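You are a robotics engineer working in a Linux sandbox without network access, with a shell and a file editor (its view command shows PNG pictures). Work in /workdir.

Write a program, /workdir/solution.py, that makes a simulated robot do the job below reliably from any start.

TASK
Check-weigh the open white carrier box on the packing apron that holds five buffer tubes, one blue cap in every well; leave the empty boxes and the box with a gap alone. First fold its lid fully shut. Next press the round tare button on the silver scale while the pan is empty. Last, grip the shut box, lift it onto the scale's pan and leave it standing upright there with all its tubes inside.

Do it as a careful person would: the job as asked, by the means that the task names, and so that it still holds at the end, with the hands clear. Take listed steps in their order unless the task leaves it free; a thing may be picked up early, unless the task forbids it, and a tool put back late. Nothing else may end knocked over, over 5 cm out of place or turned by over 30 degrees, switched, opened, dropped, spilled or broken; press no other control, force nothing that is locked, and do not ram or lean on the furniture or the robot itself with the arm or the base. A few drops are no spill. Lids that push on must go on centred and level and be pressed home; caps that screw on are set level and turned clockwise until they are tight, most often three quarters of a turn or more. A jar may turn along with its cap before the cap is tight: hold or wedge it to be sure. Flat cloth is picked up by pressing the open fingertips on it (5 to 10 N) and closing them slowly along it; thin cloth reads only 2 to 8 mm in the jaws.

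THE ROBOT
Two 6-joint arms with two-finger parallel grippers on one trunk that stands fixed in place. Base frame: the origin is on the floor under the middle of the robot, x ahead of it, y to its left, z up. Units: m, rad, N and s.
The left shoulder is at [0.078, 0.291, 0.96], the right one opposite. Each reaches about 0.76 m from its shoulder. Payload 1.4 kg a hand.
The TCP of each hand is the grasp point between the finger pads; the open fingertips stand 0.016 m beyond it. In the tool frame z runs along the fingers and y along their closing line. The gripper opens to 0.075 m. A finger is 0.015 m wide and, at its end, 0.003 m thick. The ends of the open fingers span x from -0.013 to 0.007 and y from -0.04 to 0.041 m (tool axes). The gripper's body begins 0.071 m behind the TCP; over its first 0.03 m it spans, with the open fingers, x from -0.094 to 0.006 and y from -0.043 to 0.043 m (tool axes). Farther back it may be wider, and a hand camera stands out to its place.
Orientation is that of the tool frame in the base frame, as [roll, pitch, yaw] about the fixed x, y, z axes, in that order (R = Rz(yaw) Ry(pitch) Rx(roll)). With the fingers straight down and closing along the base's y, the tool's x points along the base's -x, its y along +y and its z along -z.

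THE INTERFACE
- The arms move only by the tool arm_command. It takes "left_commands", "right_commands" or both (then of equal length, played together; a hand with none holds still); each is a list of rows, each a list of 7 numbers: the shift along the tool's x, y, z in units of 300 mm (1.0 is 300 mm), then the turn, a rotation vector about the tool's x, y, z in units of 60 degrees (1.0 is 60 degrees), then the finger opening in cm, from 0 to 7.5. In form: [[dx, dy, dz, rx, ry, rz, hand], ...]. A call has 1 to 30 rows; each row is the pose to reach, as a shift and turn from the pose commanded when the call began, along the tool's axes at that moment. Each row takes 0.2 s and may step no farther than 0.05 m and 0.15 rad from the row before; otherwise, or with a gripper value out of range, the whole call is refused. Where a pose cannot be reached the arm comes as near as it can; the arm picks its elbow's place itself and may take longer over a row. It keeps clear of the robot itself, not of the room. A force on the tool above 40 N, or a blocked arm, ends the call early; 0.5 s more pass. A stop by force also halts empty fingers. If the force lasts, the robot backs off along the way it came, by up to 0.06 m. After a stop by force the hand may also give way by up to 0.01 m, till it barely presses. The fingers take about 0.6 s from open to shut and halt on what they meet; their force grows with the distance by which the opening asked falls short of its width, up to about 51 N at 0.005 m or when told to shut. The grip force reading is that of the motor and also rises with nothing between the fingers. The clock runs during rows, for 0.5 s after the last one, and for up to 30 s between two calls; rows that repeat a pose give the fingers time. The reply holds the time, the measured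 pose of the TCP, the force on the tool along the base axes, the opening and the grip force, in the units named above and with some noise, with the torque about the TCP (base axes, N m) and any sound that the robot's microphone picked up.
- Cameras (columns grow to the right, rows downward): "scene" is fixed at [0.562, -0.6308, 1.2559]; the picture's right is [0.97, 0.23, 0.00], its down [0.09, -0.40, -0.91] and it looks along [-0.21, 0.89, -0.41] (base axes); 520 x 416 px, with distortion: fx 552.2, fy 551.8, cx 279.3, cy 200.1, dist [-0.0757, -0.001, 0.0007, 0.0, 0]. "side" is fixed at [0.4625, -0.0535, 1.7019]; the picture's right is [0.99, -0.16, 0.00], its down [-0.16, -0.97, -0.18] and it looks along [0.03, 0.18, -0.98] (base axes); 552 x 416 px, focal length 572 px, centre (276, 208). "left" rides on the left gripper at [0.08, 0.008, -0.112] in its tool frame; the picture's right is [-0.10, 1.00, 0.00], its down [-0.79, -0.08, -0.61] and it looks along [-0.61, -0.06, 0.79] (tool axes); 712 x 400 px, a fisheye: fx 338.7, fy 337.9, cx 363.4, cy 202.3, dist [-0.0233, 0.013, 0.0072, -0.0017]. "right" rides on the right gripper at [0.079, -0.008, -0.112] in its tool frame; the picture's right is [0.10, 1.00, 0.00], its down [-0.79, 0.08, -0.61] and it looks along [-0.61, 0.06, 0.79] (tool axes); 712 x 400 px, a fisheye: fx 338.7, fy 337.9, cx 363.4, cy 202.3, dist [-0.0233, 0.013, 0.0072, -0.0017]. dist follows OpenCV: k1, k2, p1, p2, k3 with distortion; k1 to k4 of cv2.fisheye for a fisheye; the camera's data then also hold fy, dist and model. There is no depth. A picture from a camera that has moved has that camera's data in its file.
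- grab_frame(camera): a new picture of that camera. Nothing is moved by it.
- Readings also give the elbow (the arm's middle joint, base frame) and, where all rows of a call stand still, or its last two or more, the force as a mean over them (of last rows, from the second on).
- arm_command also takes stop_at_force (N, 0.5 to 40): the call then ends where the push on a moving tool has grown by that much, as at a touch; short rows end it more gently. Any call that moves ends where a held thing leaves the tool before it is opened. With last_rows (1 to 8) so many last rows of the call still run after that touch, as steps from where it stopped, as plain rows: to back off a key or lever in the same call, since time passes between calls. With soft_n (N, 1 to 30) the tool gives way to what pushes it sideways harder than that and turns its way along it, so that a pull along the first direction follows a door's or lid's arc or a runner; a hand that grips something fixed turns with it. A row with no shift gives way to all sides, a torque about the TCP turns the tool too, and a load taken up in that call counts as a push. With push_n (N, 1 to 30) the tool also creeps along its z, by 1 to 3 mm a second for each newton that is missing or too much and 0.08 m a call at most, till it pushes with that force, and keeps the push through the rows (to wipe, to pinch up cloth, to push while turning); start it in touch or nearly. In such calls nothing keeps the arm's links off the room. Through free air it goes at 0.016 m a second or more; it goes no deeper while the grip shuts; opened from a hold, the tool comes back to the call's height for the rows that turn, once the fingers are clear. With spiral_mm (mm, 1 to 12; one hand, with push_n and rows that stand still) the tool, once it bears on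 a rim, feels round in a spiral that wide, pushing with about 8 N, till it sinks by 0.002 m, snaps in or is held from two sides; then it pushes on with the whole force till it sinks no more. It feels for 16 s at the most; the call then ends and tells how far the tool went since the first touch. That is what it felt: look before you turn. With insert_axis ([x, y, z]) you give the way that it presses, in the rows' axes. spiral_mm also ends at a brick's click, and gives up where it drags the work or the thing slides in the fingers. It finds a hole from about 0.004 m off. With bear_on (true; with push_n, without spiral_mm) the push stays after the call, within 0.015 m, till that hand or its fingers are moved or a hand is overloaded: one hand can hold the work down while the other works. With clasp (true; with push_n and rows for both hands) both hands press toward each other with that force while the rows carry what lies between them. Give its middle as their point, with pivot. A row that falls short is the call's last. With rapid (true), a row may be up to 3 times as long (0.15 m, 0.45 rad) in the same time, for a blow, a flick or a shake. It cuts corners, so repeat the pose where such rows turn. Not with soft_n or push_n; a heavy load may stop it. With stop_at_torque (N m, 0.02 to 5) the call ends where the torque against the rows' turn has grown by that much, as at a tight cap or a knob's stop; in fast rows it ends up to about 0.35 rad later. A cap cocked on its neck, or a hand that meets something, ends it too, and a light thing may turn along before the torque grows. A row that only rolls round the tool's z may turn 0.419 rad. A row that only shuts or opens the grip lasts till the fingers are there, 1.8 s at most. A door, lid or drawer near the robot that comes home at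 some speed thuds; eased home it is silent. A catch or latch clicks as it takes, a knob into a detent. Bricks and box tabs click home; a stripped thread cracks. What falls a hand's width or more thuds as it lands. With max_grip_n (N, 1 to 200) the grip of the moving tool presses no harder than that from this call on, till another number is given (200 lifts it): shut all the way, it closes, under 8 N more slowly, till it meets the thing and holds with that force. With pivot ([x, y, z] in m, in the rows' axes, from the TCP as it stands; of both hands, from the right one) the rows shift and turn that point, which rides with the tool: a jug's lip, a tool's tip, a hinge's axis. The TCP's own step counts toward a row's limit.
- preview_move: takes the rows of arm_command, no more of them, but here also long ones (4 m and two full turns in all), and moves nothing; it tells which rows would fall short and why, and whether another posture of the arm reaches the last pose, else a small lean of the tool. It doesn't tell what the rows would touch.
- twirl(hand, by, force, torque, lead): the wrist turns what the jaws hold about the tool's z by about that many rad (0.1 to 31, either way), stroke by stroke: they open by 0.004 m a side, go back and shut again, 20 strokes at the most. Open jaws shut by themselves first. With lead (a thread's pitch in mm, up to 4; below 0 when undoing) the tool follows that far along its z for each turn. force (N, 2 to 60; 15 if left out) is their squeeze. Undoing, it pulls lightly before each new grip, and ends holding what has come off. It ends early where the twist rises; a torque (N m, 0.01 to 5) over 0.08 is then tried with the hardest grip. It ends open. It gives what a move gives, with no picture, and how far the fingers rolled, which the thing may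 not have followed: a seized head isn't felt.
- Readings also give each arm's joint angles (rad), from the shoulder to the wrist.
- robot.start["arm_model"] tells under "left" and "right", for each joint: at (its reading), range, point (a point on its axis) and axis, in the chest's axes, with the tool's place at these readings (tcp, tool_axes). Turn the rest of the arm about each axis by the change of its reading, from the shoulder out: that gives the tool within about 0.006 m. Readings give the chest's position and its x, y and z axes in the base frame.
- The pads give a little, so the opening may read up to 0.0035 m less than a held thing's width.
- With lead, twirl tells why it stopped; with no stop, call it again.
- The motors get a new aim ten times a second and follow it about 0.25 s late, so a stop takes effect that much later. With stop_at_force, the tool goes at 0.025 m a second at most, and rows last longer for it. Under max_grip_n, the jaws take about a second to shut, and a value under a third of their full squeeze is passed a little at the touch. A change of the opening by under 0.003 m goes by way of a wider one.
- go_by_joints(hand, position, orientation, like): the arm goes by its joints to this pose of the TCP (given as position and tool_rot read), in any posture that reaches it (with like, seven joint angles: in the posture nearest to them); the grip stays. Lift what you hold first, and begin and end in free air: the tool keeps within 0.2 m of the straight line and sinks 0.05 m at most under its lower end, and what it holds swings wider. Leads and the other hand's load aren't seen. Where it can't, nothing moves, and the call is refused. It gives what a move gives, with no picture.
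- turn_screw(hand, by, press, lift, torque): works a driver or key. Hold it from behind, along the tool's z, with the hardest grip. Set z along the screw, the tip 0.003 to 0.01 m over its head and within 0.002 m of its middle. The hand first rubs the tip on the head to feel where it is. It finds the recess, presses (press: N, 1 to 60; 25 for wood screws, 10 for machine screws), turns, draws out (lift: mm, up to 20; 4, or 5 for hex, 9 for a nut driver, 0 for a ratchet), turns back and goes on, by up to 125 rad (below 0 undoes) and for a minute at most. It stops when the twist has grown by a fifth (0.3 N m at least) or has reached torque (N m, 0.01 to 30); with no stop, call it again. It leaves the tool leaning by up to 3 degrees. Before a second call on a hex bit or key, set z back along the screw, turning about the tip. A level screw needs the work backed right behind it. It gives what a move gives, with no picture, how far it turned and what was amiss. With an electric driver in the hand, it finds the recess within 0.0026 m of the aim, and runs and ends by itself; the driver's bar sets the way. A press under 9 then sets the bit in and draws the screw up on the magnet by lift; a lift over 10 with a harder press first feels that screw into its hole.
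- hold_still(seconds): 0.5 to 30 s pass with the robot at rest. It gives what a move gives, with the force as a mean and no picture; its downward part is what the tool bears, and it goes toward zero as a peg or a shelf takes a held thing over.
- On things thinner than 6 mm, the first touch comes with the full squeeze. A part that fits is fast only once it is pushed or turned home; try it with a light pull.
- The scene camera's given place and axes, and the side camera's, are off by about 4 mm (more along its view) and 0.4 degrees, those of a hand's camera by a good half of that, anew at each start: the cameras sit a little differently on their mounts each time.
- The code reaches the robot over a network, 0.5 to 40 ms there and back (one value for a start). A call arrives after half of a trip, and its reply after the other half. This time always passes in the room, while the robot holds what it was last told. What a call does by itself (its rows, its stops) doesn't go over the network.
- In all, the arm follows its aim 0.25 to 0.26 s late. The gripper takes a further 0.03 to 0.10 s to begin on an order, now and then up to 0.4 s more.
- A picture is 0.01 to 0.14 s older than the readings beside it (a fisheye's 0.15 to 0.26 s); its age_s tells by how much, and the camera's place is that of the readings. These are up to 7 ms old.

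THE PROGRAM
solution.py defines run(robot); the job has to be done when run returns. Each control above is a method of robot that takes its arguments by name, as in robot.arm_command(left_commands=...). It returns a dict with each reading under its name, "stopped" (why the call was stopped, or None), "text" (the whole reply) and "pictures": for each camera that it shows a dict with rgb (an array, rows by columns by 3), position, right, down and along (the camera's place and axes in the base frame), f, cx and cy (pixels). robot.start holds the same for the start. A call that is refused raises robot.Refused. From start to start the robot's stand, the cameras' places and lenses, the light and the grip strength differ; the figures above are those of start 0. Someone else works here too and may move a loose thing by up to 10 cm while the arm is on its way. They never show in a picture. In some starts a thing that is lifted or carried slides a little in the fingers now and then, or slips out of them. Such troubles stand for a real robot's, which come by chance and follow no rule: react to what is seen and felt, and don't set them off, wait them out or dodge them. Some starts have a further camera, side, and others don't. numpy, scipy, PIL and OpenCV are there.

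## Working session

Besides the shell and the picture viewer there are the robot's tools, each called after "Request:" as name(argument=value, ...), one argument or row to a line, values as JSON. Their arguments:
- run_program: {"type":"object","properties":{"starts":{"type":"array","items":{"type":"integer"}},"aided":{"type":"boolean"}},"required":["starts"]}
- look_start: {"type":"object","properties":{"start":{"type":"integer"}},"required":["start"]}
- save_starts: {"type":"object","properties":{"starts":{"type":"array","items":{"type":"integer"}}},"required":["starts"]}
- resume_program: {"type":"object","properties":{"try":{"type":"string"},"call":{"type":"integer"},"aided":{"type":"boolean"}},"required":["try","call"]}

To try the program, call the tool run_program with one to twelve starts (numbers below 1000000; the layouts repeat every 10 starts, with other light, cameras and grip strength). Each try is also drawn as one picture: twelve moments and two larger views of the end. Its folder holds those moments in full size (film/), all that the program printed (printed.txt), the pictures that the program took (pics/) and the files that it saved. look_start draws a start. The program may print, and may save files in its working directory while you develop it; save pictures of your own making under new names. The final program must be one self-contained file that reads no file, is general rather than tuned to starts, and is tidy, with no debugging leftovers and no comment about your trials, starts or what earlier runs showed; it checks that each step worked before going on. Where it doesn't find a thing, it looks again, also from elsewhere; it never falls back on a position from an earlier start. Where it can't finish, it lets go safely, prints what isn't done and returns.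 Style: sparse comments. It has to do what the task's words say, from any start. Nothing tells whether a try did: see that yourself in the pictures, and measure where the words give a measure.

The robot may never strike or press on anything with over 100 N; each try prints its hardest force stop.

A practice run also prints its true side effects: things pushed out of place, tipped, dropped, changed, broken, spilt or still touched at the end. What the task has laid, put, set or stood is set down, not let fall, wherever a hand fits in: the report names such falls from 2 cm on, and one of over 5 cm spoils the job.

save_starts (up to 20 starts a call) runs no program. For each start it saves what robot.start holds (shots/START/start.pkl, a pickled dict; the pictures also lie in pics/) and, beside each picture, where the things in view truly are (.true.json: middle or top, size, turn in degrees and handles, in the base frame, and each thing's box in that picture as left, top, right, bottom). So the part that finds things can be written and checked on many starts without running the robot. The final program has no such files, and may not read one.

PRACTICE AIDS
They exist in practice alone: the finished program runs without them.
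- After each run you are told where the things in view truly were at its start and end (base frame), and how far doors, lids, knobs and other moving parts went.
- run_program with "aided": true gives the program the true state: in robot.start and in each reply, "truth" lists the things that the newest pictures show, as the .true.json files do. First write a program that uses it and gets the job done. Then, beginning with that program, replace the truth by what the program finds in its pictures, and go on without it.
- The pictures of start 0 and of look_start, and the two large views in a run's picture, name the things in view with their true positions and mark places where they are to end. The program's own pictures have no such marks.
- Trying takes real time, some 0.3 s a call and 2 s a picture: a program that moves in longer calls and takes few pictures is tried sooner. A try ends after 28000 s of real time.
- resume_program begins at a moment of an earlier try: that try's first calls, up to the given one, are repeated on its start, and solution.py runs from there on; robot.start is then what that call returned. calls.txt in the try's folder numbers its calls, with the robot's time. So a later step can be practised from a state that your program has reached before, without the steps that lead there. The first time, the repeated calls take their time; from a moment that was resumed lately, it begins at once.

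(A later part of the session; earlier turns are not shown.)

```bash
cd /workdir && cat src/b_box.py src/c_tips.py src/d_scale.py; cat dev/rec.py dev/summ.py dev/ed.py
```

```text
def cap_rows(view, low, high, count=3):
    """Likeliest places of five blue caps in a row, as poses of the box's mouth."""
    cell = 0.002
    points, uv = view.plan(BENCH + BOX_H - CAP_DEPTH, low, high, cell)
    seen = view.sample(view.free, uv, 0.0).astype(np.float32)
    blue, gray = warp(view.blue, uv), warp(view.gray, uv)
    blue = blur(blue - np.median(blue[seen > 0.5]) if seen.any() else blue, 1.2)
    red = warp(view.logs[..., 0] - view.logs[..., 1], uv)
    lavender = blue - 2 * np.maximum(-blur(red, 1.2) - 0.05, 0)
    gray = blur(gray, 0.8)
    best = np.full(blue.shape, -9.0, np.float32)
    best_yaw = np.zeros(blue.shape)
    for yaw in range(-90, 90, 5):
        along = turn_z(yaw)[:2, 0] / cell
        across = turn_z(yaw)[:2, 1] / cell
        for scale in (0.88, 1.0, 1.13):
            side = np.maximum(shifted(lavender, across * 0.014 * scale), shifted(lavender, -across * 0.014 * scale))
            walls = (shifted(gray, across * 0.008 * scale) + shifted(gray, -across * 0.008 * scale)) / 2
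            cap = (np.minimum(lavender - np.maximum(side, 0), 0.15) + 0.1 * np.clip(gray - walls, -0.5, 0.5)) * seen
            caps = np.array([shifted(cap, along * k * CAP_PITCH * scale) for k in range(-2, 3)])
            beyond = sum(np.maximum(shifted(lavender, along * k * CAP_PITCH * scale), 0) for k in (-3.2, 3.2))
            score = (caps.min(0) + caps.mean(0)) / 2 - 0.3 * beyond
            best_yaw[score > best] = yaw
            best = np.maximum(best, score)
    found = []
    for _ in range(count):
        i, j = np.unravel_index(best.argmax(), best.shape)
        found.append((float(best[i, j]), Pose(points[i, j] + CAP_DEPTH * UP, turn_z(best_yaw[i, j]))))
        cv2.circle(best, (int(j), int(i)), int(0.03 / cell), -9.0, -1)
    return found


class Outline:
    """Short pieces of a model's edges.

    A sign of +1 says that it is brighter toward `side`, 0 leaves that open. A piece shows if one of its faces does
    and no screen hides it. Screens are panels of the carton, each given by two points of its cross-section.
    """

    SAMPLES = np.linspace(-0.5, 0.5, 5)

    def __init__(self, screens=()):
        self.pieces, self.blanks, self.screens = [], [], screens

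    def line(self, name, a, b, side, sign=0, piece=0.009, faces=(UP, UP)):
        a, b = np.array(a, float), np.array(b, float)
        n = max(1, round(norm(b - a) / piece))
        for k in range(n):
            t = 0.06 + 0.88 * (k + 0.5 + 0.8 * self.SAMPLES) / n
            self.pieces.append((name, a + t[:, None] * (b - a), [side] * len(t), sign, faces))

    def arc(self, name, centre, radius, sign, pieces=6, start=0.0, sweep=2 * np.pi):
        for k in range(pieces):
            a = start + sweep * (k + 0.5 + 0.8 * self.SAMPLES) / pieces
            out = np.stack([np.cos(a), np.sin(a), 0 * a], -1)
            self.pieces.append((name, centre + radius * out, out, sign, (UP, UP)))

    def blank(self, middle, u, v, normal):
        grid = square(1.0, 0.25, 0.0)[:, :2]
        self.blanks.append((middle + grid @ np.array([u, v]), normal))

    def done(self):
        self.names, self.points, self.sides, self.signs, self.faces = map(np.array, zip(*self.pieces))
        return self

    def facing(self, eyes):
        """Which pieces show to eyes at these places in the model's frame."""
        middles = self.points[:, 2]
        rays = np.asarray(eyes)[..., None, :] - middles
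        rays /= np.linalg.norm(rays, axis=-1, keepdims=True)
        shown = (rays[..., None, :] * self.faces).sum(-1).max(-1) > 0.05
        for a, b in self.screens:
            normal = np.cross((1, 0, 0), b - a)
            way = (a - middles) @ normal / (rays @ normal + 1e-12)
            hit = middles + way[..., None] * rays
            share = (hit - a) @ (b - a) / norm(b - a) ** 2
            shown &= ~((way > 0.001) & (abs(share - 0.5) < 0.5) & (abs(hit[..., 0]) < BOX_L / 2))
        return shown


class Fit:
    """A model's pose in a picture. The score, 0 to 1, tells how well the picture bears out its edges and blank faces."""

    def __init__(self, view, outline, pose, support, weight):
        self.view, self.pose = view, pose
        self.outline, self.support, self.weight = outline, support, weight  #dev
        self.score = float(support.sum() / max(weight.sum(), 1))
        eye = pose.inverse()(view.eye)
        for points, normal in outline.blanks:
            ray = eye - points.mean(0)
            if ray @ normal > 0.15 * norm(ray):
                free = view.at(view.free, pose(points), 0.0) > 0.9
                plain = view.at(view.slope, pose(points), 1.0)[free] < 0.025
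                self.score *= (plain.sum() + 0.7 * 5) / (len(plain) + 5)


def best_fit(view, outline, guesses, shift_sd, turn_sd):
    return max((fit_outline(view, outline, pose, shift_sd, turn_sd) for pose in guesses), key=lambda fit: fit.score, default=None)


class EdgeMap:
    """Tells quickly where a picture has an edge of a given direction within `spread` pixels."""

    BINS = 12

    def __init__(self, view, spread):
        self.view = view
        gy, gx = np.gradient(blur(view.gray, 0.7))
        clear = cv2.erode(view.free, np.ones((3, 3), np.uint8))
        near = cv2.getStructuringElement(cv2.MORPH_ELLIPSE, (2 * spread + 1, 2 * spread + 1))
        self.maps = []
        for a in np.arange(self.BINS) * np.pi / self.BINS:
            across, along = abs(gy * np.cos(a) - gx * np.sin(a)), abs(gx * np.cos(a) + gy * np.sin(a))
            edge = np.clip((across - 2 * along - 0.004) / 0.025, 0, 1).astype(np.float32) * clear
            self.maps.append(np.maximum(blur(cv2.dilate(blur(edge, 0.8), near), 1.0), 0.3 * (1 - view.free)))
        self.maps = np.array(self.maps)
        self.busy = blur(np.clip((view.slope - 0.012) / 0.03, 0, 1), 2.0) * clear

    def along(self, outline, origins, R):
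        uv = self.view.project(origins[:, None, None] + outline.points[:, [0, -1]] @ R.T)
        d, (u, v) = uv[:, :, 1] - uv[:, :, 0], np.moveaxis(uv.mean(2).round().astype(int), -1, 0)
        k = np.round(np.arctan2(d[..., 1], d[..., 0]) * self.BINS / np.pi).astype(int) % self.BINS
        rows, cols = self.busy.shape
        inside = (u >= 0) & (u < cols) & (v >= 0) & (v < rows)
        facing = outline.facing((self.view.eye - origins) @ R)
        return (np.where(inside, self.maps[k, v % rows, u % cols], 0.2) * facing).sum(1) / np.maximum(facing.sum(1), 1)

    def clutter(self, points):
        return self.view.at(self.busy, points, 0.5).mean(-1)


def edge_profiles(view, outline, pose, reach):
    """Brightness slope across each piece of the outline, over offsets of up to `reach` pixels."""
    uv = view.project(pose(outline.points))
    tangent = np.gradient(uv, axis=1)
    normal = np.stack([-tangent[..., 1], tangent[..., 0]], -1)
    normal /= np.maximum(np.linalg.norm(normal, axis=-1, keepdims=True), 1e-9)
    toward = view.project(pose(outline.points + 1e-3 * outline.sides)) - uv
    normal *= np.where((normal * toward).sum(-1, keepdims=True) < 0, -1, 1)
    offsets = np.arange(-reach - 1, reach + 1.01, 0.5)
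    where = uv[:, :, None] + normal[:, :, None] * offsets[:, None]
    values = view.sample(view.gray, where).mean(1)
    slope = np.nan_to_num(values[:, 4:] - values[:, :-4])
    free = view.sample(view.free, where, 0.0).min(1)[:, 2:-2] > 0.9
    facing = outline.facing(pose.inverse()(view.eye))
    slope *= free * facing[:, None]
    signs = outline.signs[:, None]
    strength = np.where(signs == 0, np.abs(slope), np.maximum(slope * signs, 0))
    return uv, normal, offsets[2:-2], strength, facing * (0.3 + 0.7 * free[:, free.shape[1] // 2])


def clarity(slope):
    return np.clip((slope - 0.012) / 0.06, 0, 1)


def fit_outline(view, outline, guess, shift_sd, turn_sd):
    """Moves a model's pose till its edges lie on those of the picture. The guess's spreads are along its own axes."""
    pose, axes = guess, np.kron(np.eye(2), guess.R)
    prior = axes / np.r_[np.broadcast_to(shift_sd, 3), np.radians(np.broadcast_to(turn_sd, 3))] ** 2 @ axes.T
    for reach in (7, 5, 4, 3, 2, 2, 2):
        uv, normal, offsets, strength, weight = edge_profiles(view, outline, pose, reach)
        peak = (np.sqrt(strength) * np.exp(-0.5 * (offsets / reach) ** 2)).argmax(1)
        rows = np.arange(len(peak))
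        for _ in range(3):
            peak = np.clip(peak, 1, len(offsets) - 2)
            peak = peak + np.array([strength[rows, peak + k] for k in (-1, 0, 1)]).argmax(0) - 1
        inside = (peak > 0) & (peak < len(offsets) - 1)
        peak = np.clip(peak, 1, len(offsets) - 2)
        a, b, c = (strength[rows, peak + k] for k in (-1, 0, 1))
        target = offsets[peak] + 0.25 * np.clip((c - a) / np.maximum(2 * b - a - c, 1e-6), -1, 1)
        trust = clarity(b) * inside
        steps = np.diag([1e-4] * 3 + [1e-3] * 3)
        J = np.stack([((view.project(pose.nudged(s)(outline.points)) - uv) * normal).sum(-1).mean(1) / s.sum()
                      for s in steps], 1)
        away = guess.toward(pose)
        x, scale = np.zeros(6), float(reach)
        for _ in range(6):
            w = trust / (1 + ((target - J @ x) / scale) ** 2) ** 2 / (0.3 * reach) ** 2
            x = np.linalg.solve(J.T @ (J * w[:, None]) + prior, J.T @ (w * target) - prior @ away)
            scale = max(0.7 * scale, 0.4 * reach)
        pose = pose.nudged(x)
    miss = target - J @ x
    return Fit(view, outline, pose, trust * np.exp(-0.5 * (miss / 0.8) ** 2), weight)


@lru_cache(None)
def box_outline(lid):
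    """Edges of the carton with its lid at this angle. Origin: middle of the mouth; y points toward the hinge."""
    a, b, h = BOX_L / 2, BOX_W / 2, BOX_H
    hinge, front, length = np.array([0, b, 0]), np.array([0, -b, 0]), np.array([a, 0, 0])
    swung = rot([-np.radians(lid), 0, 0])
    brim, outside = hinge + swung @ (0, -LID_W, 0), swung @ UP
    lip = brim - FLAP_W * outside
    o = Outline([(hinge, brim), (brim, lip), (front, front - h * UP), (hinge, hinge - h * UP)])
    for s in (-1, 1):
        end, flank = np.array([s, 0, 0]), np.array([0, s, 0])
        o.line("foot", (s * a, -b, -h), (s * a, b, -h), -UP, faces=(end, end))
        o.line("foot", (-a, s * b, -h), (a, s * b, -h), -UP, faces=(flank, flank))
        for t in (-1, 1):
            o.line("post", (s * a, t * b, -h), (s * a, t * b, 0), (s, t, 0), faces=(end, (0, t, 0)))
        z, slanted = STRIPE_Z + s * STRIPE_W / 2, (0, -0.3, 0)
        o.line("stripe", (-STRIPE_L / 2, -b, z), (STRIPE_L / 2, -b, z), s * UP, 1, 0.016, (slanted, slanted))
        o.line("lid", hinge + s * length, brim + s * length, end, piece=0.006, faces=(UP, end))
        o.blank(s * length - h / 2 * UP, (0, b - 0.004, 0), (0, 0, h / 2 - 0.005), end)
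        if lid > 5:
            i, j = a - 0.0006, b - 0.0006
            o.line("rim", (s * i, -j, 0), (s * i, j, 0), end, 1, 0.005)
        if lid > 25:
            o.line("rim", (-i, s * j, 0), (i, s * j, 0), flank, 1)
    o.line("lid", brim - length, brim + length, brim - hinge)
    if lid < 25:
        o.blank((hinge + brim) / 2, 0.8 * length, 0.25 * (brim - hinge), outside)
    if lid < 70:
        o.line("lid", hinge - length, hinge + length, hinge, faces=(outside, (0, 1, 0)))
    if lid > 25:
        o.line("lid", lip - 0.9 * length, lip + 0.9 * length, -outside)
        for k in range(-2, 3):
            o.arc("cap", np.array([k * CAP_PITCH, 0, -CAP_DEPTH]), CAP_R, -1)
    return o.done()


def cap_blues(view, box):
    """How much bluer than the carton's end wall each of the five wells is."""
    spots = np.array([[x, y, -CAP_DEPTH] for x in (-0.002, 0, 0.002) for y in (-0.002, 0, 0.002)])
    wells = [np.median(view.at(view.blue, box(spots + (k * CAP_PITCH, 0, 0)), 0.0)) for k in range(-2, 3)]
    end = np.sign(box.inverse()(view.eye)[0]) * BOX_L / 2
    wall = view.at(view.blue, box([[end, y, -0.006] for y in np.linspace(-0.006, 0.006, 5)]), 0.0)
    return np.array(wells) - np.median(wall)


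def lid_gap(view, box):
    """The lid's angle in degrees, up to about 45, from the dark wedge under it at the near end."""
    angles, radii = np.meshgrid(np.arange(-30, 55, 0.5), np.linspace(0.012, 0.018, 7))
    end = np.full_like(radii, np.sign(box.inverse()(view.eye)[0]) * BOX_L / 2)
    points = box(np.stack([end, BOX_W / 2 - radii * np.cos(np.radians(angles)), radii * np.sin(np.radians(angles))], -1))
    gray, blue = view.at(view.gray, points, 0.0), view.at(view.blue, points, 0.0)
    wall = angles < -15
    inside = np.maximum((np.median(gray[wall]) - gray - 0.08) / 0.35, (blue - np.median(blue[wall]) - 0.15) / 0.1)
    return float(0.5 * np.clip(inside, 0, 1).mean(0).sum())


def lid_angle(view, box):
    """The lid's angle in degrees, as seen from well above the box."""
    def evidence(lid):
        strength, weight = edge_profiles(view, box_outline(lid), box, 1)[3:]
        return (clarity(strength.max(1)) - 0.5 * (weight > 0.5)).sum()

    lid = max(range(0, 131, 5), key=evidence)
    return lid if lid >= 50 else lid_gap(view, box)


def stripe_blue(view, box):
    """How much bluer than the front wall the stripe on it is."""
    xs, zs = np.meshgrid(np.linspace(-0.027, 0.027, 15), STRIPE_Z + np.linspace(-0.012, 0.012, 25))
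    blue = np.median(view.at(view.blue, box(np.stack([xs, np.full_like(xs, -BOX_W / 2), zs], -1)), 0.0), 1)
    return float(blue[8:-8].max() - np.median(blue))


def top_offset(view, box):
    """How much higher than at this pose the shut box stands, by the seam that ends its plain end wall."""
    ys, zs = np.meshgrid(np.linspace(-0.006, 0.006, 25), np.arange(-0.042, 0.02, 0.0003))
    end = np.full_like(ys, np.sign(box.inverse()(view.eye)[0]) * BOX_L / 2)
    slopes = np.gradient(view.at(view.gray, box(np.stack([end, ys, zs], -1)), 0.0), axis=0)
    rough = np.sqrt(((slopes - median_filter(slopes, (15, 1))) ** 2).mean(1))
    return float(zs[np.argmax(rough > max(0.016, 4 * np.percentile(rough, 30))), 0] + 0.001)


def likely_poses(view, outline, origins, rotations, apart, count):
    """Where the outline meets most edges, among the given origins and rotations."""
    edges = EdgeMap(view, 3)
    pixels = view.project(origins)
    trials = []
    for R in rotations:
        score = np.concatenate([edges.along(outline, part, R) for part in np.array_split(origins, len(origins) // 2000 + 1)])
        for _ in range(count):
            best = score.argmax()
            trials.append((score[best], Pose(origins[best], R)))
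            score[np.linalg.norm(pixels - pixels[best], axis=1) < apart] = 0
    return [pose for _, pose in sorted(trials, key=lambda t: -t[0])[:count]]


def square(reach, step, levels):
    span = np.arange(-round(reach / step), round(reach / step) + 1) * step
    return np.stack(np.meshgrid(span, span, levels), -1).reshape(-1, 3)


def search(view, outline, guess, reach, shift_sd=0.008, turn_sd=4.0):
    """The best fit of an outline within reach of the guess, across the line of sight."""
    distance = norm(guess.p - view.eye)
    sight = (guess.p - view.eye) / distance
    side = np.cross(sight, UP) / norm(np.cross(sight, UP))
    origins = guess.p + square(reach, 0.003, (-0.008, 0, 0.008)) @ np.array([side, np.cross(sight, side), sight])
    starts = likely_poses(view, outline, origins, [guess.R], 0.006 * view.data["f"] / distance, 4)
    return best_fit(view, outline, [guess] + starts, shift_sd, turn_sd)


def scan(view, outline, former, reach):
    """The best fit of an outline that may have been moved and turned on the bench since its former pose."""
    origins = former.p + square(reach, 0.004, (-0.012, 0.006, 0.024))
    starts = likely_poses(view, outline, origins, [turn_z(former.yaw + turn) for turn in range(-40, 41, 8)], 8, 12)
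    return best_fit(view, outline, starts, 0.012, 4.0)


def fit_box(view, guess, lid, reach, shift_sd=0.008, turn_sd=4.0):
    """The best fit of the box near the guess, and its lid's angle, which only views from well above renew."""
    fit = search(view, box_outline(5 * round(lid / 5)), guess, reach, shift_sd, turn_sd)
    eye = fit.pose.inverse()(view.eye)
    near_end = fit.pose((np.sign(eye[0]) * BOX_L / 2, 0, 0))
    if eye[2] < 0.25 * norm(eye) or view.at(view.free, [near_end], 0.0)[0] < 0.9:
        return fit, lid
    outline = box_outline(5 * round(lid_angle(view, fit.pose) / 5))
    fit = max(fit, search(view, outline, guess, reach, shift_sd, turn_sd), key=lambda fit: fit.score)
    return fit, lid_angle(view, fit.pose)


def fingertip_in(view, near):
    """Where the dark, upward-pointing fingertip ends in a hand camera's picture, or None."""
    fine, half = 4, 15
    rows, cols = np.mgrid[-half:half:1 / fine, -half:half:1 / fine]
    patch = view.sample(view.rgb.mean(2), np.stack([cols + near[0], rows + near[1]], -1))
    dark, ground = np.percentile(patch[-4 * fine:], 8), np.percentile(patch[:12 * fine], 30)
    if not ground - dark > 25:
        return None
    labels = cv2.connectedComponents((patch < (dark + ground) / 2).astype(np.uint8))[1]
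    ys, xs = np.nonzero(labels == np.bincount(labels[-1][labels[-1] > 0]).argmax())
    depth = (ys - ys.min()) / fine
    neck = xs[(depth >= 2) & (depth < 5)]
    if ys.min() < 2 * fine or not neck.size or not 3 < np.ptp(neck) / fine < 13:
        return None
    return near + np.array([neck.mean(), ys.min()]) / fine - half


def mount_shift(view, tool, opening):
    """How far the camera sits from where it is said to, in tool axes, judged by the open fingertips."""
    tips = tool([[0.007, s * (opening / 2 + 0.0017), 0.016] for s in (-1, 1)])
    expected = view.project(tips)
    seen = [fingertip_in(view, uv) for uv in expected]
    if any(uv is None for uv in seen):
        return None
    J = np.stack([(view.project(tips - 1e-4 * axis) - expected).ravel() / 1e-4 for axis in tool.R.T], 1)
    error = (np.array(seen) - expected).ravel()
    shift = np.linalg.lstsq(J, error, rcond=None)[0]
    return shift if norm(J @ shift - error) < 2.5 and norm(shift) < 0.009 else None


def mask_gripper(view, tool, opening):
    """Marks the part of a hand camera's picture that the gripper hides."""
    end = [(0.007, 0, 0.016), (0.007, 0.002, 0.016), (-0.005, 0, 0.016), (-0.005, 0.002, 0.016)]
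    waist = [(0.007, 0, -0.011), (0.007, 0.007, -0.011), (-0.028, 0, -0.011)]
    root = [(0.007, 0.023, -0.043), (0.007, 0.025, -0.066), (0.007, 0, -0.07), (-0.06, 0, -0.06)]
    parts = [(np.array(part) + (0, opening / 2, 0)) * (1, s, 1) for s in (-1, 1) for part in (end + waist, waist + root)]
    parts.append([(0.007, y, z) for y in (-0.055, 0, 0.055) for z in (-0.061, -0.11)])
    hidden = np.zeros(view.gray.shape, np.uint8)
    for part in parts:
        cv2.fillConvexPoly(hidden, cv2.convexHull(view.project(tool(part)).round().astype(np.int32)), 1)
    view.free = 1 - cv2.dilate(hidden, np.ones((7, 7), np.uint8)).astype(np.float32)


@lru_cache(None)
def scale_outline():
    """Origin: middle of the scale's top; x points away from the display."""
    o = Outline()
    a, b, r = SCALE_L / 2 - 0.001, SCALE_W / 2 - 0.001, SCALE_CORNER
    for s in (-1, 1):
        o.line("plate", (s * a, r - b, 0), (s * a, b - r, 0), (s, 0, 0), piece=0.016)
        o.line("plate", (r - a, s * b, 0), (a - r, s * b, 0), (0, s, 0), piece=0.016)
        for t in (-1, 1):
            start = np.arctan2(t, s) - np.pi / 4
            o.arc("plate", np.array([s * (a - r), t * (b - r), 0]), r, 0, 2, start, np.pi / 2)
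    a, b = DISPLAY_HALF
    for s in (-1, 1):
        o.line("display", DISPLAY + (s * a, -b, 0), DISPLAY + (s * a, b, 0), (s, 0, 0))
        o.line("display", DISPLAY + (-a, s * b, 0), DISPLAY + (a, s * b, 0), (0, s, 0), piece=0.006)
    o.arc("button", BUTTON - 0.001 * UP, BUTTON_R, 1, 12)
    return o.done()


def dark_discs(view, low, high, count):
    """Likeliest places of the scale's dark button."""
    cell = 0.0015
    points, uv = view.plan(BENCH + SCALE_H + BUTTON[2], low, high, cell)
    gray = blur(warp(view.gray, uv), 1.0)
    seen = cv2.erode((view.sample(view.free, uv, 0.0) > 0.9).astype(np.uint8), np.ones((11, 11), np.uint8))

    def ring(radius):
        return np.array([shifted(gray, turn_z(a)[:2, 0] * radius / cell) for a in range(0, 360, 30)])

    contrast = np.sort(ring(1.4 * BUTTON_R), 0)[2] - np.sort(ring(0.65 * BUTTON_R), 0)[-2]
    contrast = blur(contrast, 1.0) * seen
    found = []
    for _ in range(count):
        i, j = np.unravel_index(contrast.argmax(), contrast.shape)
        if contrast[i, j] > 0.03:
            found.append(points[i, j])
        cv2.circle(contrast, (int(j), int(i)), int(0.015 / cell), 0.0, -1)
    return found


def find_scale(view, low, high):
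    """The best fit of the scale with its button in the given area, or None."""
    outline, edges = scale_outline(), EdgeMap(view, 3)
    blank = np.stack(np.meshgrid(np.linspace(-0.03, 0.045, 5), np.linspace(-0.05, 0.05, 6), 0.0), -1).reshape(-1, 3)
    guesses = []
    for button in dark_discs(view, low, high, 6):
        buttons = view.eye + (button - view.eye) * np.array([[0.88], [0.94], [1.0], [1.06], [1.13]])
        trials = []
        for yaw in range(-180, 180, 4):
            R = turn_z(yaw)
            origins = buttons - R @ BUTTON
            score = edges.along(outline, origins, R) - edges.clutter(origins[:, None] + blank @ R.T)
            trials.append((score.max(), Pose(origins[score.argmax()], R)))
        for _ in range(2):
            guesses.append(max(trials, key=lambda t: t[0]))
            trials = [t for t in trials if abs(wrap(t[1].yaw - guesses[-1][1].yaw)) > 15]
    guesses.sort(key=lambda t: -t[0])
    return best_fit(view, outline, [pose for _, pose in guesses[:4]], 0.015, 4.0)


import pickle, traceback
class Rec:
    """dev only: records all calls"""
    def __init__(s, robot):
        s.r, s.start, s.log, s.Refused = robot, robot.start, [('start', {}, robot.start)], robot.Refused
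        s.notes = []; s.b0 = None
    def __getattr__(s, n):
        f = getattr(s.r, n)
        def g(**kw):
            r = f(**kw); s.log.append((n, kw, r)); return r
        return g
    def truth(s):
        T = s.log[-1][2].get('truth') or []
        tubes = [np.array(x['centre']) for x in T if x['name'] == 'packed small tube']
        boxes = [x for x in T if x['name'] == 'carrier box']
        if not boxes: return ''
        ref = s.b0 if s.b0 is not None else (.5, .1, .845)
        b = min(boxes, key=lambda x: norm(np.subtract(x['centre'], ref))); s.b0 = b['centre']
        lids = [x for x in T if x['name'] == 'box lid' and norm(np.subtract(x['centre'], b['centre'])) < .06]
        return f"| lid {lids[0]['now'] if lids else '?'} {np.round(np.array(b['centre']) * 1e3).astype(int)} {b['yaw']:.0f} {b['tilt']}"
    def save(s):
        for _, _, r in s.log:
            for p in r.get('pictures', {}).values():
                if not isinstance(p['rgb'], bytes): p['rgb'] = cv2.imencode('.png', np.asarray(p['rgb']))[1].tobytes()
        pickle.dump(s.log, open('log.pkl', 'wb')); open('notes.txt', 'w').write('\n'.join(s.notes) + '\n')
np.set_printoptions(precision=1, suppress=True, linewidth=170)
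def fmt(x):
    if isinstance(x, Pose): return f'{np.round(x.p * 1e3).astype(int)}{np.round(np.degrees(rotvec(x.R))).astype(int)}'
    if isinstance(x, float): return f'{x:.2f}' if abs(x) < 1 else f'{x:.1f}'
    if isinstance(x, (list, tuple)): return '(' + ' '.join(map(fmt, x)) + ')'
    return str(x)
def note(*a, truth=False):
    REC.notes.append('%3d ' % (len(REC.log) - 1) + ' '.join(map(fmt, a)) + ' ' + (REC.truth() if truth else ''))
_run = run
def run(robot):
    global REC
    REC = Rec(robot)
    try: _run(REC)
    except Exception: note(traceback.format_exc()); raise
    finally: REC.save()
import sys,glob,re
for d in sorted(glob.glob(f'/workdir/runs/{sys.argv[1]}_start*'),key=lambda s:int(s.split('start')[1])):
    N=open(d+'/notes.txt').read().split('\n'); ph='find'; m={}; out=[]; ltilt=0; slides=[]
    for l in N:
        w=l.split()
        if len(w)<2: continue
        if w[1] in('front','swing','tuck','tare','weigh'): ph=w[1]; out.append(w[1][:2]+w[2][0].upper()+(w[3] if w[1]!='front' else '/'+w[4][:3]))
        if w[1] in('box','scale'): m[ph[:2]+w[1][0]]=min(m.get(ph[:2]+w[1][0],1),float(w[2]))
        if w[1]=='box?': out.append('b?'+w[2][1:])
        if w[1]=='scale?': out.append('s?'+w[2][2:])
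        if w[1]=='SETBACK': out.append('!!'+w[0]+':'+' '.join(w[2:9]))
        if w[1]=='held' and abs(float(w[3]))>2.5: out.append('slide'+w[3])
        if '|' in l and ph in('swing','tuck'): ltilt=max(ltilt,float(w[-1]))
        if w[1]=='check': out.append('chk'+re.sub(r'\s+',',',l.split('[')[1].split(']')[0].strip()))
    print(d.split('/')[-1][4:],' '.join(out),'| tilt',ltilt,' '.join(f'{k}{v*100:.0f}' for k,v in m.items() if v<.53))
import re
class Ed:
    def __init__(s,p): s.p='/workdir/src/'+p; s.t=open(s.p).read()
    def rep(s,a,b):
        assert s.t.count(a)==1,(s.t.count(a),a); s.t=s.t.replace(a,b); return s
    def swap(s,name,new,ind='    '):
        m=re.search(r'^(%s@\w+(\(.*?\))?\n)?%sdef %s\(.*?(?=^%s(def |@)|^def |^class |^@|\Z)'%(ind,ind,name,ind),s.t,re.S|re.M); assert m,name
        g=m.group(0); tail=g[len(g.rstrip('\n'))+1:]
        s.t=s.t[:m.start()]+(new.strip('\n')+'\n'+tail if new else '')+s.t[m.end():]; return s
    def save(s): open(s.p,'w').write(s.t)
```

Request:
run_program(
  starts=[21,29,6,17,24,2],
  aided=true,
)

```text
start 21: the program ran to its end; ended at 261 s after 266 calls; force stops 0; side effects: none; picture: runs/017_start21/film.png
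truly, at the start (base frame, m): box lid middle [0.55, 0.067, 0.883], turned to 120.0 degrees (shut 0.0, open 115.0); check scale tare button middle [0.462, -0.195, 0.839], slid to -0.0 (shut 0.0, open 0.002); carrier box middle [0.55, 0.05, 0.845], turned 0.0 degrees; check scale pan top [0.538, -0.15, 0.838], turned -90.0 degrees; check scale middle [0.52, -0.15, 0.829], turned -90.0 degrees; packed small tube middle [0.52, 0.05, 0.845], turned 0.0 degrees; packed small tube middle [0.535, 0.05, 0.845], turned 37.0 degrees; packed small tube middle [0.55, 0.05, 0.845], turned 74.0 degrees; packed small tube middle [0.565, 0.05, 0.845], turned 111.0 degrees; packed small tube middle [0.58, 0.05, 0.845], turned 148.0 degrees; loose small tube middle [0.64, -0.102, 0.826], turned 1.0 degrees; racked small tube middle [0.669, -0.174, 0.846], turned -147.0 degrees; racked small tube middle [0.671, -0.2, 0.846], turned -124.0 degrees; racked small tube middle [0.672, -0.226, 0.846], turned -101.0 degrees; racked small tube middle [0.673, -0.252, 0.846], turned -78.0 degrees; racked small tube middle [0.675, -0.278, 0.846], turned -55.0 degrees
truly, at the end (base frame, m): box lid middle [0.547, -0.15, 0.889], turned to -0.0 degrees (shut 0.0, open 115.0); check scale tare button middle [0.462, -0.195, 0.839], slid to -0.0 (shut 0.0, open 0.002); carrier box middle [0.545, -0.149, 0.863], turned 60.0 degrees; check scale pan top [0.538, -0.15, 0.838], turned -90.0 degrees; packed small tube middle [0.531, -0.176, 0.863], turned 60.0 degrees; packed small tube middle [0.538, -0.162, 0.863], turned 97.0 degrees; packed small tube middle [0.546, -0.149, 0.863], turned 134.0 degrees; check scale middle [0.52, -0.15, 0.829], turned -90.0 degrees; packed small tube middle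 [0.553, -0.136, 0.863], turned 171.0 degrees; packed small tube middle [0.561, -0.123, 0.863], turned -153.0 degrees; racked small tube middle [0.672, -0.226, 0.846], turned -101.0 degrees; racked small tube middle [0.671, -0.2, 0.846], turned -124.0 degrees; racked small tube middle [0.673, -0.252, 0.846], turned -78.0 degrees; racked small tube middle [0.669, -0.174, 0.846], turned -147.0 degrees; racked small tube middle [0.675, -0.278, 0.846], turned -55.0 degrees; loose small tube middle [0.64, -0.102, 0.826], turned 1.0 degrees
truly, parts that move: box lid turns from 0 (shut) to 115 (open) degrees: 120 at the start, -0 to 120 on the way, -0 at the end; check scale tare button slides from 0 (shut) to 2 (open) mm: -0 at the start, -0 to 2 on the way, -0 at the end; box lid turns from 0 (shut) to 115 (open) degrees: 120 at the start, 116.4 to 120 on the way, 116.4 at the end; box lid turns from 0 (shut) to 115 (open) degrees: 120 at the start, 120 to 120 on the way, 120 at the end; top drawer slides from 0 (shut) to 340 (open) mm: 0 at the start, 0 to 0 on the way, 0 at the end; check button slides from 0 (shut) to 4 (open) mm: -0 at the start, -0 to -0 on the way, -0 at the end; box lid turns from 0 (shut) to 115 (open) degrees: 120 at the start, 120 to 120 on the way, 120 at the end; box lid turns from 0 (shut) to 115 (open) degrees: 100.7 at the start, 22 to 100.7 on the way, 22 at the end
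Setback: the lid is not shut
Done: the shut box stands on the tared scale.

start 29: the program ran to its end; ended at 180 s after 174 calls; force stops 0; side effects: none; picture: runs/017_start29/film.png
truly, at the start (base frame, m): box lid middle [0.55, 0.067, 0.883], turned to 120.0 degrees (shut 0.0, open 115.0); check scale tare button middle [0.462, -0.195, 0.839], slid to -0.0 (shut 0.0, open 0.002); carrier box middle [0.55, 0.05, 0.845], turned 0.0 degrees; check scale pan top [0.538, -0.15, 0.838], turned -90.0 degrees; check scale middle [0.52, -0.15, 0.829], turned -90.0 degrees; packed small tube middle [0.52, 0.05, 0.845], turned 0.0 degrees; packed small tube middle [0.535, 0.05, 0.845], turned 37.0 degrees; packed small tube middle [0.55, 0.05, 0.845], turned 74.0 degrees; packed small tube middle [0.565, 0.05, 0.845], turned 111.0 degrees; packed small tube middle [0.58, 0.05, 0.845], turned 148.0 degrees; loose small tube middle [0.64, -0.102, 0.826], turned 1.0 degrees; reset button middle [0.696, 0.477, 0.895], slid to -0.0 (shut 0.0, open 0.004)
truly, at the end (base frame, m): box lid middle [0.544, -0.149, 0.889], turned to -0.0 degrees (shut 0.0, open 115.0); check scale tare button middle [0.462, -0.195, 0.839], slid to -0.0 (shut 0.0, open 0.002); carrier box middle [0.542, -0.148, 0.863], turned 60.0 degrees; check scale pan top [0.538, -0.15, 0.838], turned -90.0 degrees; packed small tube middle [0.526, -0.173, 0.863], turned 61.0 degrees; packed small tube middle [0.534, -0.16, 0.863], turned 98.0 degrees; packed small tube middle [0.541, -0.147, 0.863], turned 135.0 degrees; check scale middle [0.52, -0.15, 0.829], turned -90.0 degrees; packed small tube middle [0.549, -0.134, 0.863], turned 172.0 degrees; packed small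 tube middle [0.556, -0.121, 0.863], turned -152.0 degrees; racked small tube middle [0.672, -0.226, 0.846], turned -101.0 degrees; racked small tube middle [0.671, -0.2, 0.846], turned -124.0 degrees; racked small tube middle [0.673, -0.252, 0.846], turned -78.0 degrees; racked small tube middle [0.669, -0.174, 0.846], turned -147.0 degrees; racked small tube middle [0.675, -0.278, 0.846], turned -55.0 degrees; loose small tube middle [0.64, -0.102, 0.826], turned 1.0 degrees
truly, parts that move: box lid turns from 0 (shut) to 115 (open) degrees: 120 at the start, -0 to 120 on the way, -0 at the end; check scale tare button slides from 0 (shut) to 2 (open) mm: -0 at the start, -0 to 2 on the way, -0 at the end; reset button slides from 0 (shut) to 4 (open) mm: -0 at the start, -0 to -0 on the way, -0 at the end; box lid turns from 0 (shut) to 115 (open) degrees: 120 at the start, 120 to 120 on the way, 120 at the end; box lid turns from 0 (shut) to 115 (open) degrees: 120 at the start, 120 to 120 on the way, 120 at the end; top drawer slides from 0 (shut) to 340 (open) mm: 0 at the start, 0 to 0 on the way, 0 at the end; check button slides from 0 (shut) to 4 (open) mm: -0 at the start, -0 to -0 on the way, -0 at the end; box lid turns from 0 (shut) to 115 (open) degrees: 120 at the start, 120 to 120 on the way, 120 at the end
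Done: the shut box stands on the tared scale.

start 6: the program ran to its end; ended at 190 s after 186 calls; force stops 0; side effects: none; picture: runs/017_start6/film.png
truly, at the start (base frame, m): box lid middle [0.6, 0.167, 0.883], turned to 120.0 degrees (shut 0.0, open 115.0); check scale tare button middle [0.512, -0.095, 0.839], slid to -0.0 (shut 0.0, open 0.002); carrier box middle [0.6, 0.15, 0.845], turned 0.0 degrees; check scale pan top [0.588, -0.05, 0.838], turned -90.0 degrees; packed small tube middle [0.57, 0.15, 0.845], turned 0.0 degrees; packed small tube middle [0.585, 0.15, 0.845], turned 37.0 degrees; check scale middle [0.57, -0.05, 0.829], turned -90.0 degrees; packed small tube middle [0.6, 0.15, 0.845], turned 74.0 degrees; packed small tube middle [0.615, 0.15, 0.845], turned 111.0 degrees; packed small tube middle [0.63, 0.15, 0.845], turned 148.0 degrees
truly, at the end (base frame, m): box lid middle [0.588, -0.054, 0.889], turned to -0.0 degrees (shut 0.0, open 115.0); check scale tare button middle [0.512, -0.095, 0.839], slid to -0.0 (shut 0.0, open 0.002); carrier box middle [0.589, -0.052, 0.863], turned -36.0 degrees; check scale pan top [0.588, -0.05, 0.838], turned -90.0 degrees; packed small tube middle [0.564, -0.035, 0.863], turned -35.0 degrees; packed small tube middle [0.576, -0.044, 0.863], turned 1.0 degrees; packed small tube middle [0.589, -0.052, 0.863], turned 38.0 degrees; check scale middle [0.57, -0.05, 0.829], turned -90.0 degrees; packed small tube middle [0.602, -0.061, 0.863], turned 74.0 degrees; packed small tube middle [0.614, -0.07, 0.863], turned 111.0 degrees; top drawer middle [0.542, 0.19, 0.655], slid to 0.0 (shut 0.0, open 0.34)
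truly, parts that move: box lid turns from 0 (shut) to 115 (open) degrees: 120 at the start, -0 to 120 on the way, -0 at the end; check scale tare button slides from 0 (shut) to 2 (open) mm: -0 at the start, -0 to 2 on the way, -0 at the end; box lid turns from 0 (shut) to 115 (open) degrees: 120 at the start, 115.2 to 120 on the way, 115.2 at the end; box lid turns from 0 (shut) to 115 (open) degrees: 120 at the start, 120 to 120 on the way, 120 at the end; top drawer slides from 0 (shut) to 340 (open) mm: 0 at the start, 0 to 0 on the way, 0 at the end; box lid turns from 0 (shut) to 115 (open) degrees: 120 at the start, 120 to 120 on the way, 120 at the end; box lid turns from 0 (shut) to 115 (open) degrees: 114.8 at the start, 114.8 to 114.8 on the way, 114.8 at the end; box lid turns from 0 (shut) to 115 (open) degrees: 114.5 at the start, 18.5 to 114.5 on the way, 18.5 at the end
Setback: the scale is not where it was
Done: the shut box stands on the tared scale.

start 17: the program ran to its end; ended at 157 s after 157 calls; force stops 0; side effects: none; picture: runs/017_start17/film.png
truly, at the start (base frame, m): box lid middle [0.55, 0.067, 0.883], turned to 120.0 degrees (shut 0.0, open 115.0); check scale tare button middle [0.462, -0.195, 0.839], slid to -0.0 (shut 0.0, open 0.002); carrier box middle [0.55, 0.05, 0.845], turned 0.0 degrees; check scale pan top [0.538, -0.15, 0.838], turned -90.0 degrees; check scale middle [0.52, -0.15, 0.829], turned -90.0 degrees; packed small tube middle [0.52, 0.05, 0.845], turned 0.0 degrees; packed small tube middle [0.535, 0.05, 0.845], turned 37.0 degrees; packed small tube middle [0.55, 0.05, 0.845], turned 74.0 degrees; packed small tube middle [0.565, 0.05, 0.845], turned 111.0 degrees; packed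 small tube middle [0.58, 0.05, 0.845], turned 148.0 degrees; loose small tube middle [0.64, -0.102, 0.826], turned 1.0 degrees; index button middle [0.696, 0.413, 0.895], slid to -0.0 (shut 0.0, open 0.004); reset button middle [0.696, 0.477, 0.895], slid to -0.0 (shut 0.0, open 0.004)
truly, at the end (base frame, m): box lid middle [0.542, -0.152, 0.889], turned to -0.0 degrees (shut 0.0, open 115.0); check scale tare button middle [0.462, -0.195, 0.839], slid to -0.0 (shut 0.0, open 0.002); carrier box middle [0.54, -0.151, 0.863], turned 60.0 degrees; check scale pan top [0.538, -0.15, 0.838], turned -90.0 degrees; packed small tube middle [0.525, -0.177, 0.863], turned 60.0 degrees; packed small tube middle [0.533, -0.164, 0.863], turned 97.0 degrees; packed small tube middle [0.54, -0.151, 0.863], turned 133.0 degrees; check scale middle [0.52, -0.15, 0.829], turned -90.0 degrees; packed small tube middle [0.548, -0.138, 0.863], turned 171.0 degrees; packed small tube middle [0.555, -0.125, 0.863], turned -153.0 degrees; racked small tube middle [0.672, -0.226, 0.846], turned -101.0 degrees; racked small tube middle [0.671, -0.2, 0.846], turned -124.0 degrees; racked small tube middle [0.673, -0.252, 0.846], turned -78.0 degrees; racked small tube middle [0.669, -0.174, 0.846], turned -147.0 degrees; racked small tube middle [0.675, -0.278, 0.846], turned -55.0 degrees; loose small tube middle [0.64, -0.102, 0.826], turned 1.0 degrees
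truly, parts that move: box lid turns from 0 (shut) to 115 (open) degrees: 120 at the start, -0 to 120 on the way, -0 at the end; check scale tare button slides from 0 (shut) to 2 (open) mm: -0 at the start, -0 to 2 on the way, -0 at the end; index button slides from 0 (shut) to 4 (open) mm: -0 at the start, -0 to -0 on the way, -0 at the end; reset button slides from 0 (shut) to 4 (open) mm: -0 at the start, -0 to -0 on the way, -0 at the end; box lid turns from 0 (shut) to 115 (open) degrees: 120 at the start, 26.7 to 120 on the way, 26.7 at the end; box lid turns from 0 (shut) to 115 (open) degrees: 120 at the start, 120 to 120 on the way, 120 at the end; top drawer slides from 0 (shut) to 340 (open) mm: 0 at the start, 0 to 0 on the way, 0 at the end; check button slides from 0 (shut) to 4 (open) mm: -0 at the start, -0 to -0 on the way, -0 at the end
Done: the shut box stands on the tared scale.

start 24: the program ran to its end; ended at 151 s after 154 calls; force stops 0; side effects: none; picture: runs/017_start24/film.png
truly, at the start (base frame, m): box lid middle [0.55, 0.067, 0.883], turned to 120.0 degrees (shut 0.0, open 115.0); check scale tare button middle [0.462, -0.195, 0.839], slid to -0.0 (shut 0.0, open 0.002); carrier box middle [0.55, 0.05, 0.845], turned 0.0 degrees; check scale pan top [0.538, -0.15, 0.838], turned -90.0 degrees; check scale middle [0.52, -0.15, 0.829], turned -90.0 degrees; packed small tube middle [0.52, 0.05, 0.845], turned 0.0 degrees; packed small tube middle [0.535, 0.05, 0.845], turned 37.0 degrees; packed small tube middle [0.55, 0.05, 0.845], turned 74.0 degrees; packed small tube middle [0.565, 0.05, 0.845], turned 111.0 degrees; packed small tube middle [0.58, 0.05, 0.845], turned 148.0 degrees; loose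 small tube middle [0.64, -0.102, 0.826], turned 1.0 degrees; racked small tube middle [0.669, -0.174, 0.846], turned -147.0 degrees; racked small tube middle [0.671, -0.2, 0.846], turned -124.0 degrees; racked small tube middle [0.672, -0.226, 0.846], turned -101.0 degrees; racked small tube middle [0.673, -0.252, 0.846], turned -78.0 degrees; racked small tube middle [0.675, -0.278, 0.846], turned -55.0 degrees
truly, at the end (base frame, m): box lid middle [0.541, -0.151, 0.889], turned to -0.0 degrees (shut 0.0, open 115.0); check scale tare button middle [0.462, -0.195, 0.839], slid to -0.0 (shut 0.0, open 0.002); carrier box middle [0.539, -0.15, 0.863], turned 60.0 degrees; check scale pan top [0.538, -0.15, 0.838], turned -90.0 degrees; packed small tube middle [0.524, -0.176, 0.863], turned 60.0 degrees; packed small tube middle [0.531, -0.163, 0.863], turned 97.0 degrees; packed small tube middle [0.539, -0.15, 0.863], turned 133.0 degrees; check scale middle [0.52, -0.15, 0.829], turned -90.0 degrees; packed small tube middle [0.546, -0.137, 0.863], turned 171.0 degrees; packed small tube middle [0.554, -0.124, 0.863], turned -153.0 degrees; racked small tube middle [0.672, -0.226, 0.846], turned -101.0 degrees; racked small tube middle [0.671, -0.2, 0.846], turned -124.0 degrees; racked small tube middle [0.673, -0.252, 0.846], turned -78.0 degrees; racked small tube middle [0.669, -0.174, 0.846], turned -147.0 degrees; racked small tube middle [0.675, -0.278, 0.846], turned -55.0 degrees; loose small tube middle [0.64, -0.102, 0.826], turned 1.0 degrees
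truly, parts that move: box lid turns from 0 (shut) to 115 (open) degrees: 120 at the start, -0 to 120 on the way, -0 at the end; check scale tare button slides from 0 (shut) to 2 (open) mm: -0 at the start, -0 to 2 on the way, -0 at the end; box lid turns from 0 (shut) to 115 (open) degrees: 120 at the start, 13.5 to 120 on the way, 13.5 at the end; box lid turns from 0 (shut) to 115 (open) degrees: 120 at the start, 120 to 120 on the way, 120 at the end; top drawer slides from 0 (shut) to 340 (open) mm: 0 at the start, 0 to 0 on the way, 0 at the end; check button slides from 0 (shut) to 4 (open) mm: -0 at the start, -0 to -0 on the way, -0 at the end; box lid turns from 0 (shut) to 115 (open) degrees: 120 at the start, 120 to 120 on the way, 120 at the end; box lid turns from 0 (shut) to 115 (open) degrees: 6.9 at the start, 6.9 to 6.9 on the way, 6.9 at the end
Done: the shut box stands on the tared scale.

start 2: the program ran to its end; ended at 162 s after 162 calls; force stops 0; side effects: none; picture: runs/017_start2/film.png
truly, at the start (base frame, m): box lid middle [0.55, 0.117, 0.883], turned to 120.0 degrees (shut 0.0, open 115.0); check scale tare button middle [0.462, -0.145, 0.839], slid to -0.0 (shut 0.0, open 0.002); carrier box middle [0.55, 0.1, 0.845], turned 0.0 degrees; check scale pan top [0.538, -0.1, 0.838], turned -90.0 degrees; packed small tube middle [0.52, 0.1, 0.845], turned 0.0 degrees; packed small tube middle [0.535, 0.1, 0.845], turned 37.0 degrees; packed small tube middle [0.55, 0.1, 0.845], turned 74.0 degrees; packed small tube middle [0.565, 0.1, 0.845], turned 111.0 degrees; check scale middle [0.52, -0.1, 0.829], turned -90.0 degrees; packed small tube middle [0.58, 0.1, 0.845], turned 148.0 degrees; top drawer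 middle [0.492, 0.14, 0.655], slid to 0.0 (shut 0.0, open 0.34); box lid middle [0.702, 0.147, 0.883], turned to 120.0 degrees (shut 0.0, open 115.0); carrier box middle [0.685, 0.145, 0.845], turned -82.0 degrees; loose small tube middle [0.64, -0.052, 0.826], turned 1.0 degrees
truly, at the end (base frame, m): box lid middle [0.538, -0.1, 0.889], turned to -0.0 degrees (shut 0.0, open 115.0); check scale tare button middle [0.462, -0.145, 0.839], slid to -0.0 (shut 0.0, open 0.002); carrier box middle [0.54, -0.099, 0.863], turned -60.0 degrees; check scale pan top [0.538, -0.1, 0.838], turned -90.0 degrees; packed small tube middle [0.54, -0.098, 0.863], turned 15.0 degrees; packed small tube middle [0.548, -0.111, 0.863], turned 52.0 degrees; packed small tube middle [0.533, -0.085, 0.863], turned -22.0 degrees; packed small tube middle [0.555, -0.124, 0.863], turned 88.0 degrees; packed small tube middle [0.525, -0.072, 0.863], turned -59.0 degrees; check scale middle [0.52, -0.1, 0.829], turned -90.0 degrees; racked small tube middle [0.675, -0.228, 0.846], turned -55.0 degrees; racked small tube middle [0.673, -0.202, 0.846], turned -78.0 degrees; racked small tube middle [0.672, -0.176, 0.846], turned -101.0 degrees; racked small tube middle [0.671, -0.15, 0.846], turned -124.0 degrees; racked small tube middle [0.669, -0.124, 0.846], turned -147.0 degrees; top drawer middle [0.492, 0.14, 0.655], slid to 0.0 (shut 0.0, open 0.34)
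truly, parts that move: box lid turns from 0 (shut) to 115 (open) degrees: 120 at the start, 120 to 120.5 on the way, 120.5 at the end; check scale tare button slides from 0 (shut) to 2 (open) mm: -0 at the start, -0 to 2 on the way, -0 at the end; top drawer slides from 0 (shut) to 340 (open) mm: 0 at the start, 0 to 0 on the way, 0 at the end; box lid turns from 0 (shut) to 115 (open) degrees: 120 at the start, 120 to 120 on the way, 120 at the end; box lid turns from 0 (shut) to 115 (open) degrees: 120 at the start, -0 to 120 on the way, -0 at the end; box lid turns from 0 (shut) to 115 (open) degrees: 120 at the start, 120 to 120 on the way, 120 at the end; box lid turns from 0 (shut) to 115 (open) degrees: 100.3 at the start, 22.3 to 100.3 on the way, 22.3 at the end; box lid turns from 0 (shut) to 115 (open) degrees: 14.7 at the start, 14.6 to 14.7 on the way, 14.6 at the end
Done: the shut box stands on the tared scale.
```

```bash
cd /workdir && python dev/summ.py 017; grep -n -B12 -A6 SETBACK runs/017_start21/notes.txt | cut -c1-170; grep -n -B12 -A3 SETBACK runs/017_start6/notes.txt | cut -c1-170
```

```text
start2 b?.75 frL/6.1 swL40 tuL30 s?.76 taR10 weL51 chk3.5,-2.4,0. | tilt 0 
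start6 b?.73 frL/5.4 swL45 tuL40 s?.54 taR25 weL55 !!124:the scale is not where it was s?.60 weL55 chk2.,-2.4,0. | tilt 0 swb39 wes39
start17 b?.72 b?.32 b?.11 b?.73 frL/6.6 swL40 tuL30 s?.71 taR10 weR47 chk1.6,-1.3,0. | tilt 0 
start21 b?.38 b?.24 b?.34 b?.77 frR/7.1 swL50 tuL40 s?.65 taR10 weR47 chk3.5,0.2,0. !!180:the lid is not shut tuR30 tuR30 weR35 chk5.6,2.4,0. | tilt 3.0 swb38 web47
start24 b?.78 frL/9.8 swL45 tuL35 s?.76 taR10 weR51 chk-0.1,-0.6,0. | tilt 0 
start29 b?.70 frR/7.9 swL50 tuL35 s?.71 taR10 weR51 chk3.,2.3,0. | tilt 4.0 swb37
77-154 held 21.2 -0.20 [-15.3  -0.  -15.8] [548 -19 885][ 0  0 20] | lid -0.0 [544 -20 857] 20 1
78-157 held 21.2 -0.20 [-15.2  -0.  -15.7] [548 -19 904][ 0  0 21] | lid -0.0 [543 -21 875] 21 1
79-160 held 21.2 0.10 [-15.   -0.  -15.6] [547 -82 903][ 0  0 39] | lid -0.0 [543 -84 876] 39 1
80-163 held 21.2 0.10 [-15.1  -0.  -15.6] [ 542 -144  904][ 0  0 59] | lid -0.0 [ 539 -145  878] 59 1
81-165 scale 0.70 d [ 2.1 -8.   2.4] [-1.3  0.8  0.9] 
82-168 scale 0.72 d [-0.4 -0.4 -0.3] [-0.  -0.  -0.1] 
83-170 down [-0.3 -0.5  0.9] [-1.2 -0.8 -7.5] | lid -0.0 [ 541 -152  864] 60 1
84-171 down [ 2.  -0.   0.5] [ -3.7  -1.3 -11.2] | lid -0.0 [ 544 -151  863] 60 0
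85-174  | lid -0.0 [ 543 -151  863] 60 0
86-180 box 0.82 lid 22.2 d [-2.7 -3.2  4.3] [-0.3  0.1 -0. ] | lid -0.0 [ 543 -151  863] 60 0
87-180 scale 0.69 d [ 0.3 -1.1  2.5] [0.3 1.5 0.1] 
88-180 check [3.5 0.2 0. ] 3.6 1.8 
89:180 SETBACK the lid is not shut 
90-181 tuck right 30 
91-184 box 0.82 lid 0.00 d [-0.3 -1.3  0.8] [ 0.  -0.5 -0.1] | lid -0.0 [ 543 -151  863] 60 0
92-187 box 0.77 lid 0.00 d [2.7 1.3 0.3] [-0.1 -0.7  0.2] | lid -0.0 [ 543 -151  863] 60 0
93-189 push [-2.1 -2.6  9.8] [-0.2  2.8  5.7]  
94-191 box 0.83 lid 0.00 d [ 1.4  0.5 -0.8] [-0.  -0.1 -0.2] | lid -0.0 [ 543 -151  863] 60 0
95-192 push [-1.3 -3.5  4.3] [-0.9  2.4  3.2] 
52-100 scale 0.61 d [ 7.4 -6.7 -4.5] [ 1.  -0.5  0.1] 
53-103 scale 0.63 d [ 2.9 -2.5 -1.3] [ 0.8  0.3 -0.7] 
54-106 scale 0.66 d [-0.2  0.4  0.1] [-0.  -0.2 -0.1] 
55-111 push [2.2 0.9 5.8] [1.9 0.7 6.3]  
56-112 push [3.8 1.5 6. ] [0.4 0.  3.1]  
57-113 push [4.8 1.9 5.4] [-0.5 -0.4  0.7]  
58-114 push [4.6 1.9 4.2] [-0.2 -0.4 -1.1]  
59-115 push [4.9 1.7 2.2] [-0.5 -0.1 -2.1]  
60-116 push [5.6 2.  1.4] [-1.1 -0.5 -4.3]  
61-117 push [5.5 2.1 0.5] [-1.  -0.5 -6.4] click 
62-121 weigh left 55 35 
63-124 scale 0.39 d [ 5.8  2.9 -8.4] [-0.1 -2.1 -2.9] 
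64:124 SETBACK the scale is not where it was 
65-129 scale? (0.60 [573 -44 832][-1  0  3]) 
66-130 weigh left 55 35 
67-133 scale 0.57 d [ 5.2 -2.5 -2.7] [-0.2 -1.4 -3.4] 
```

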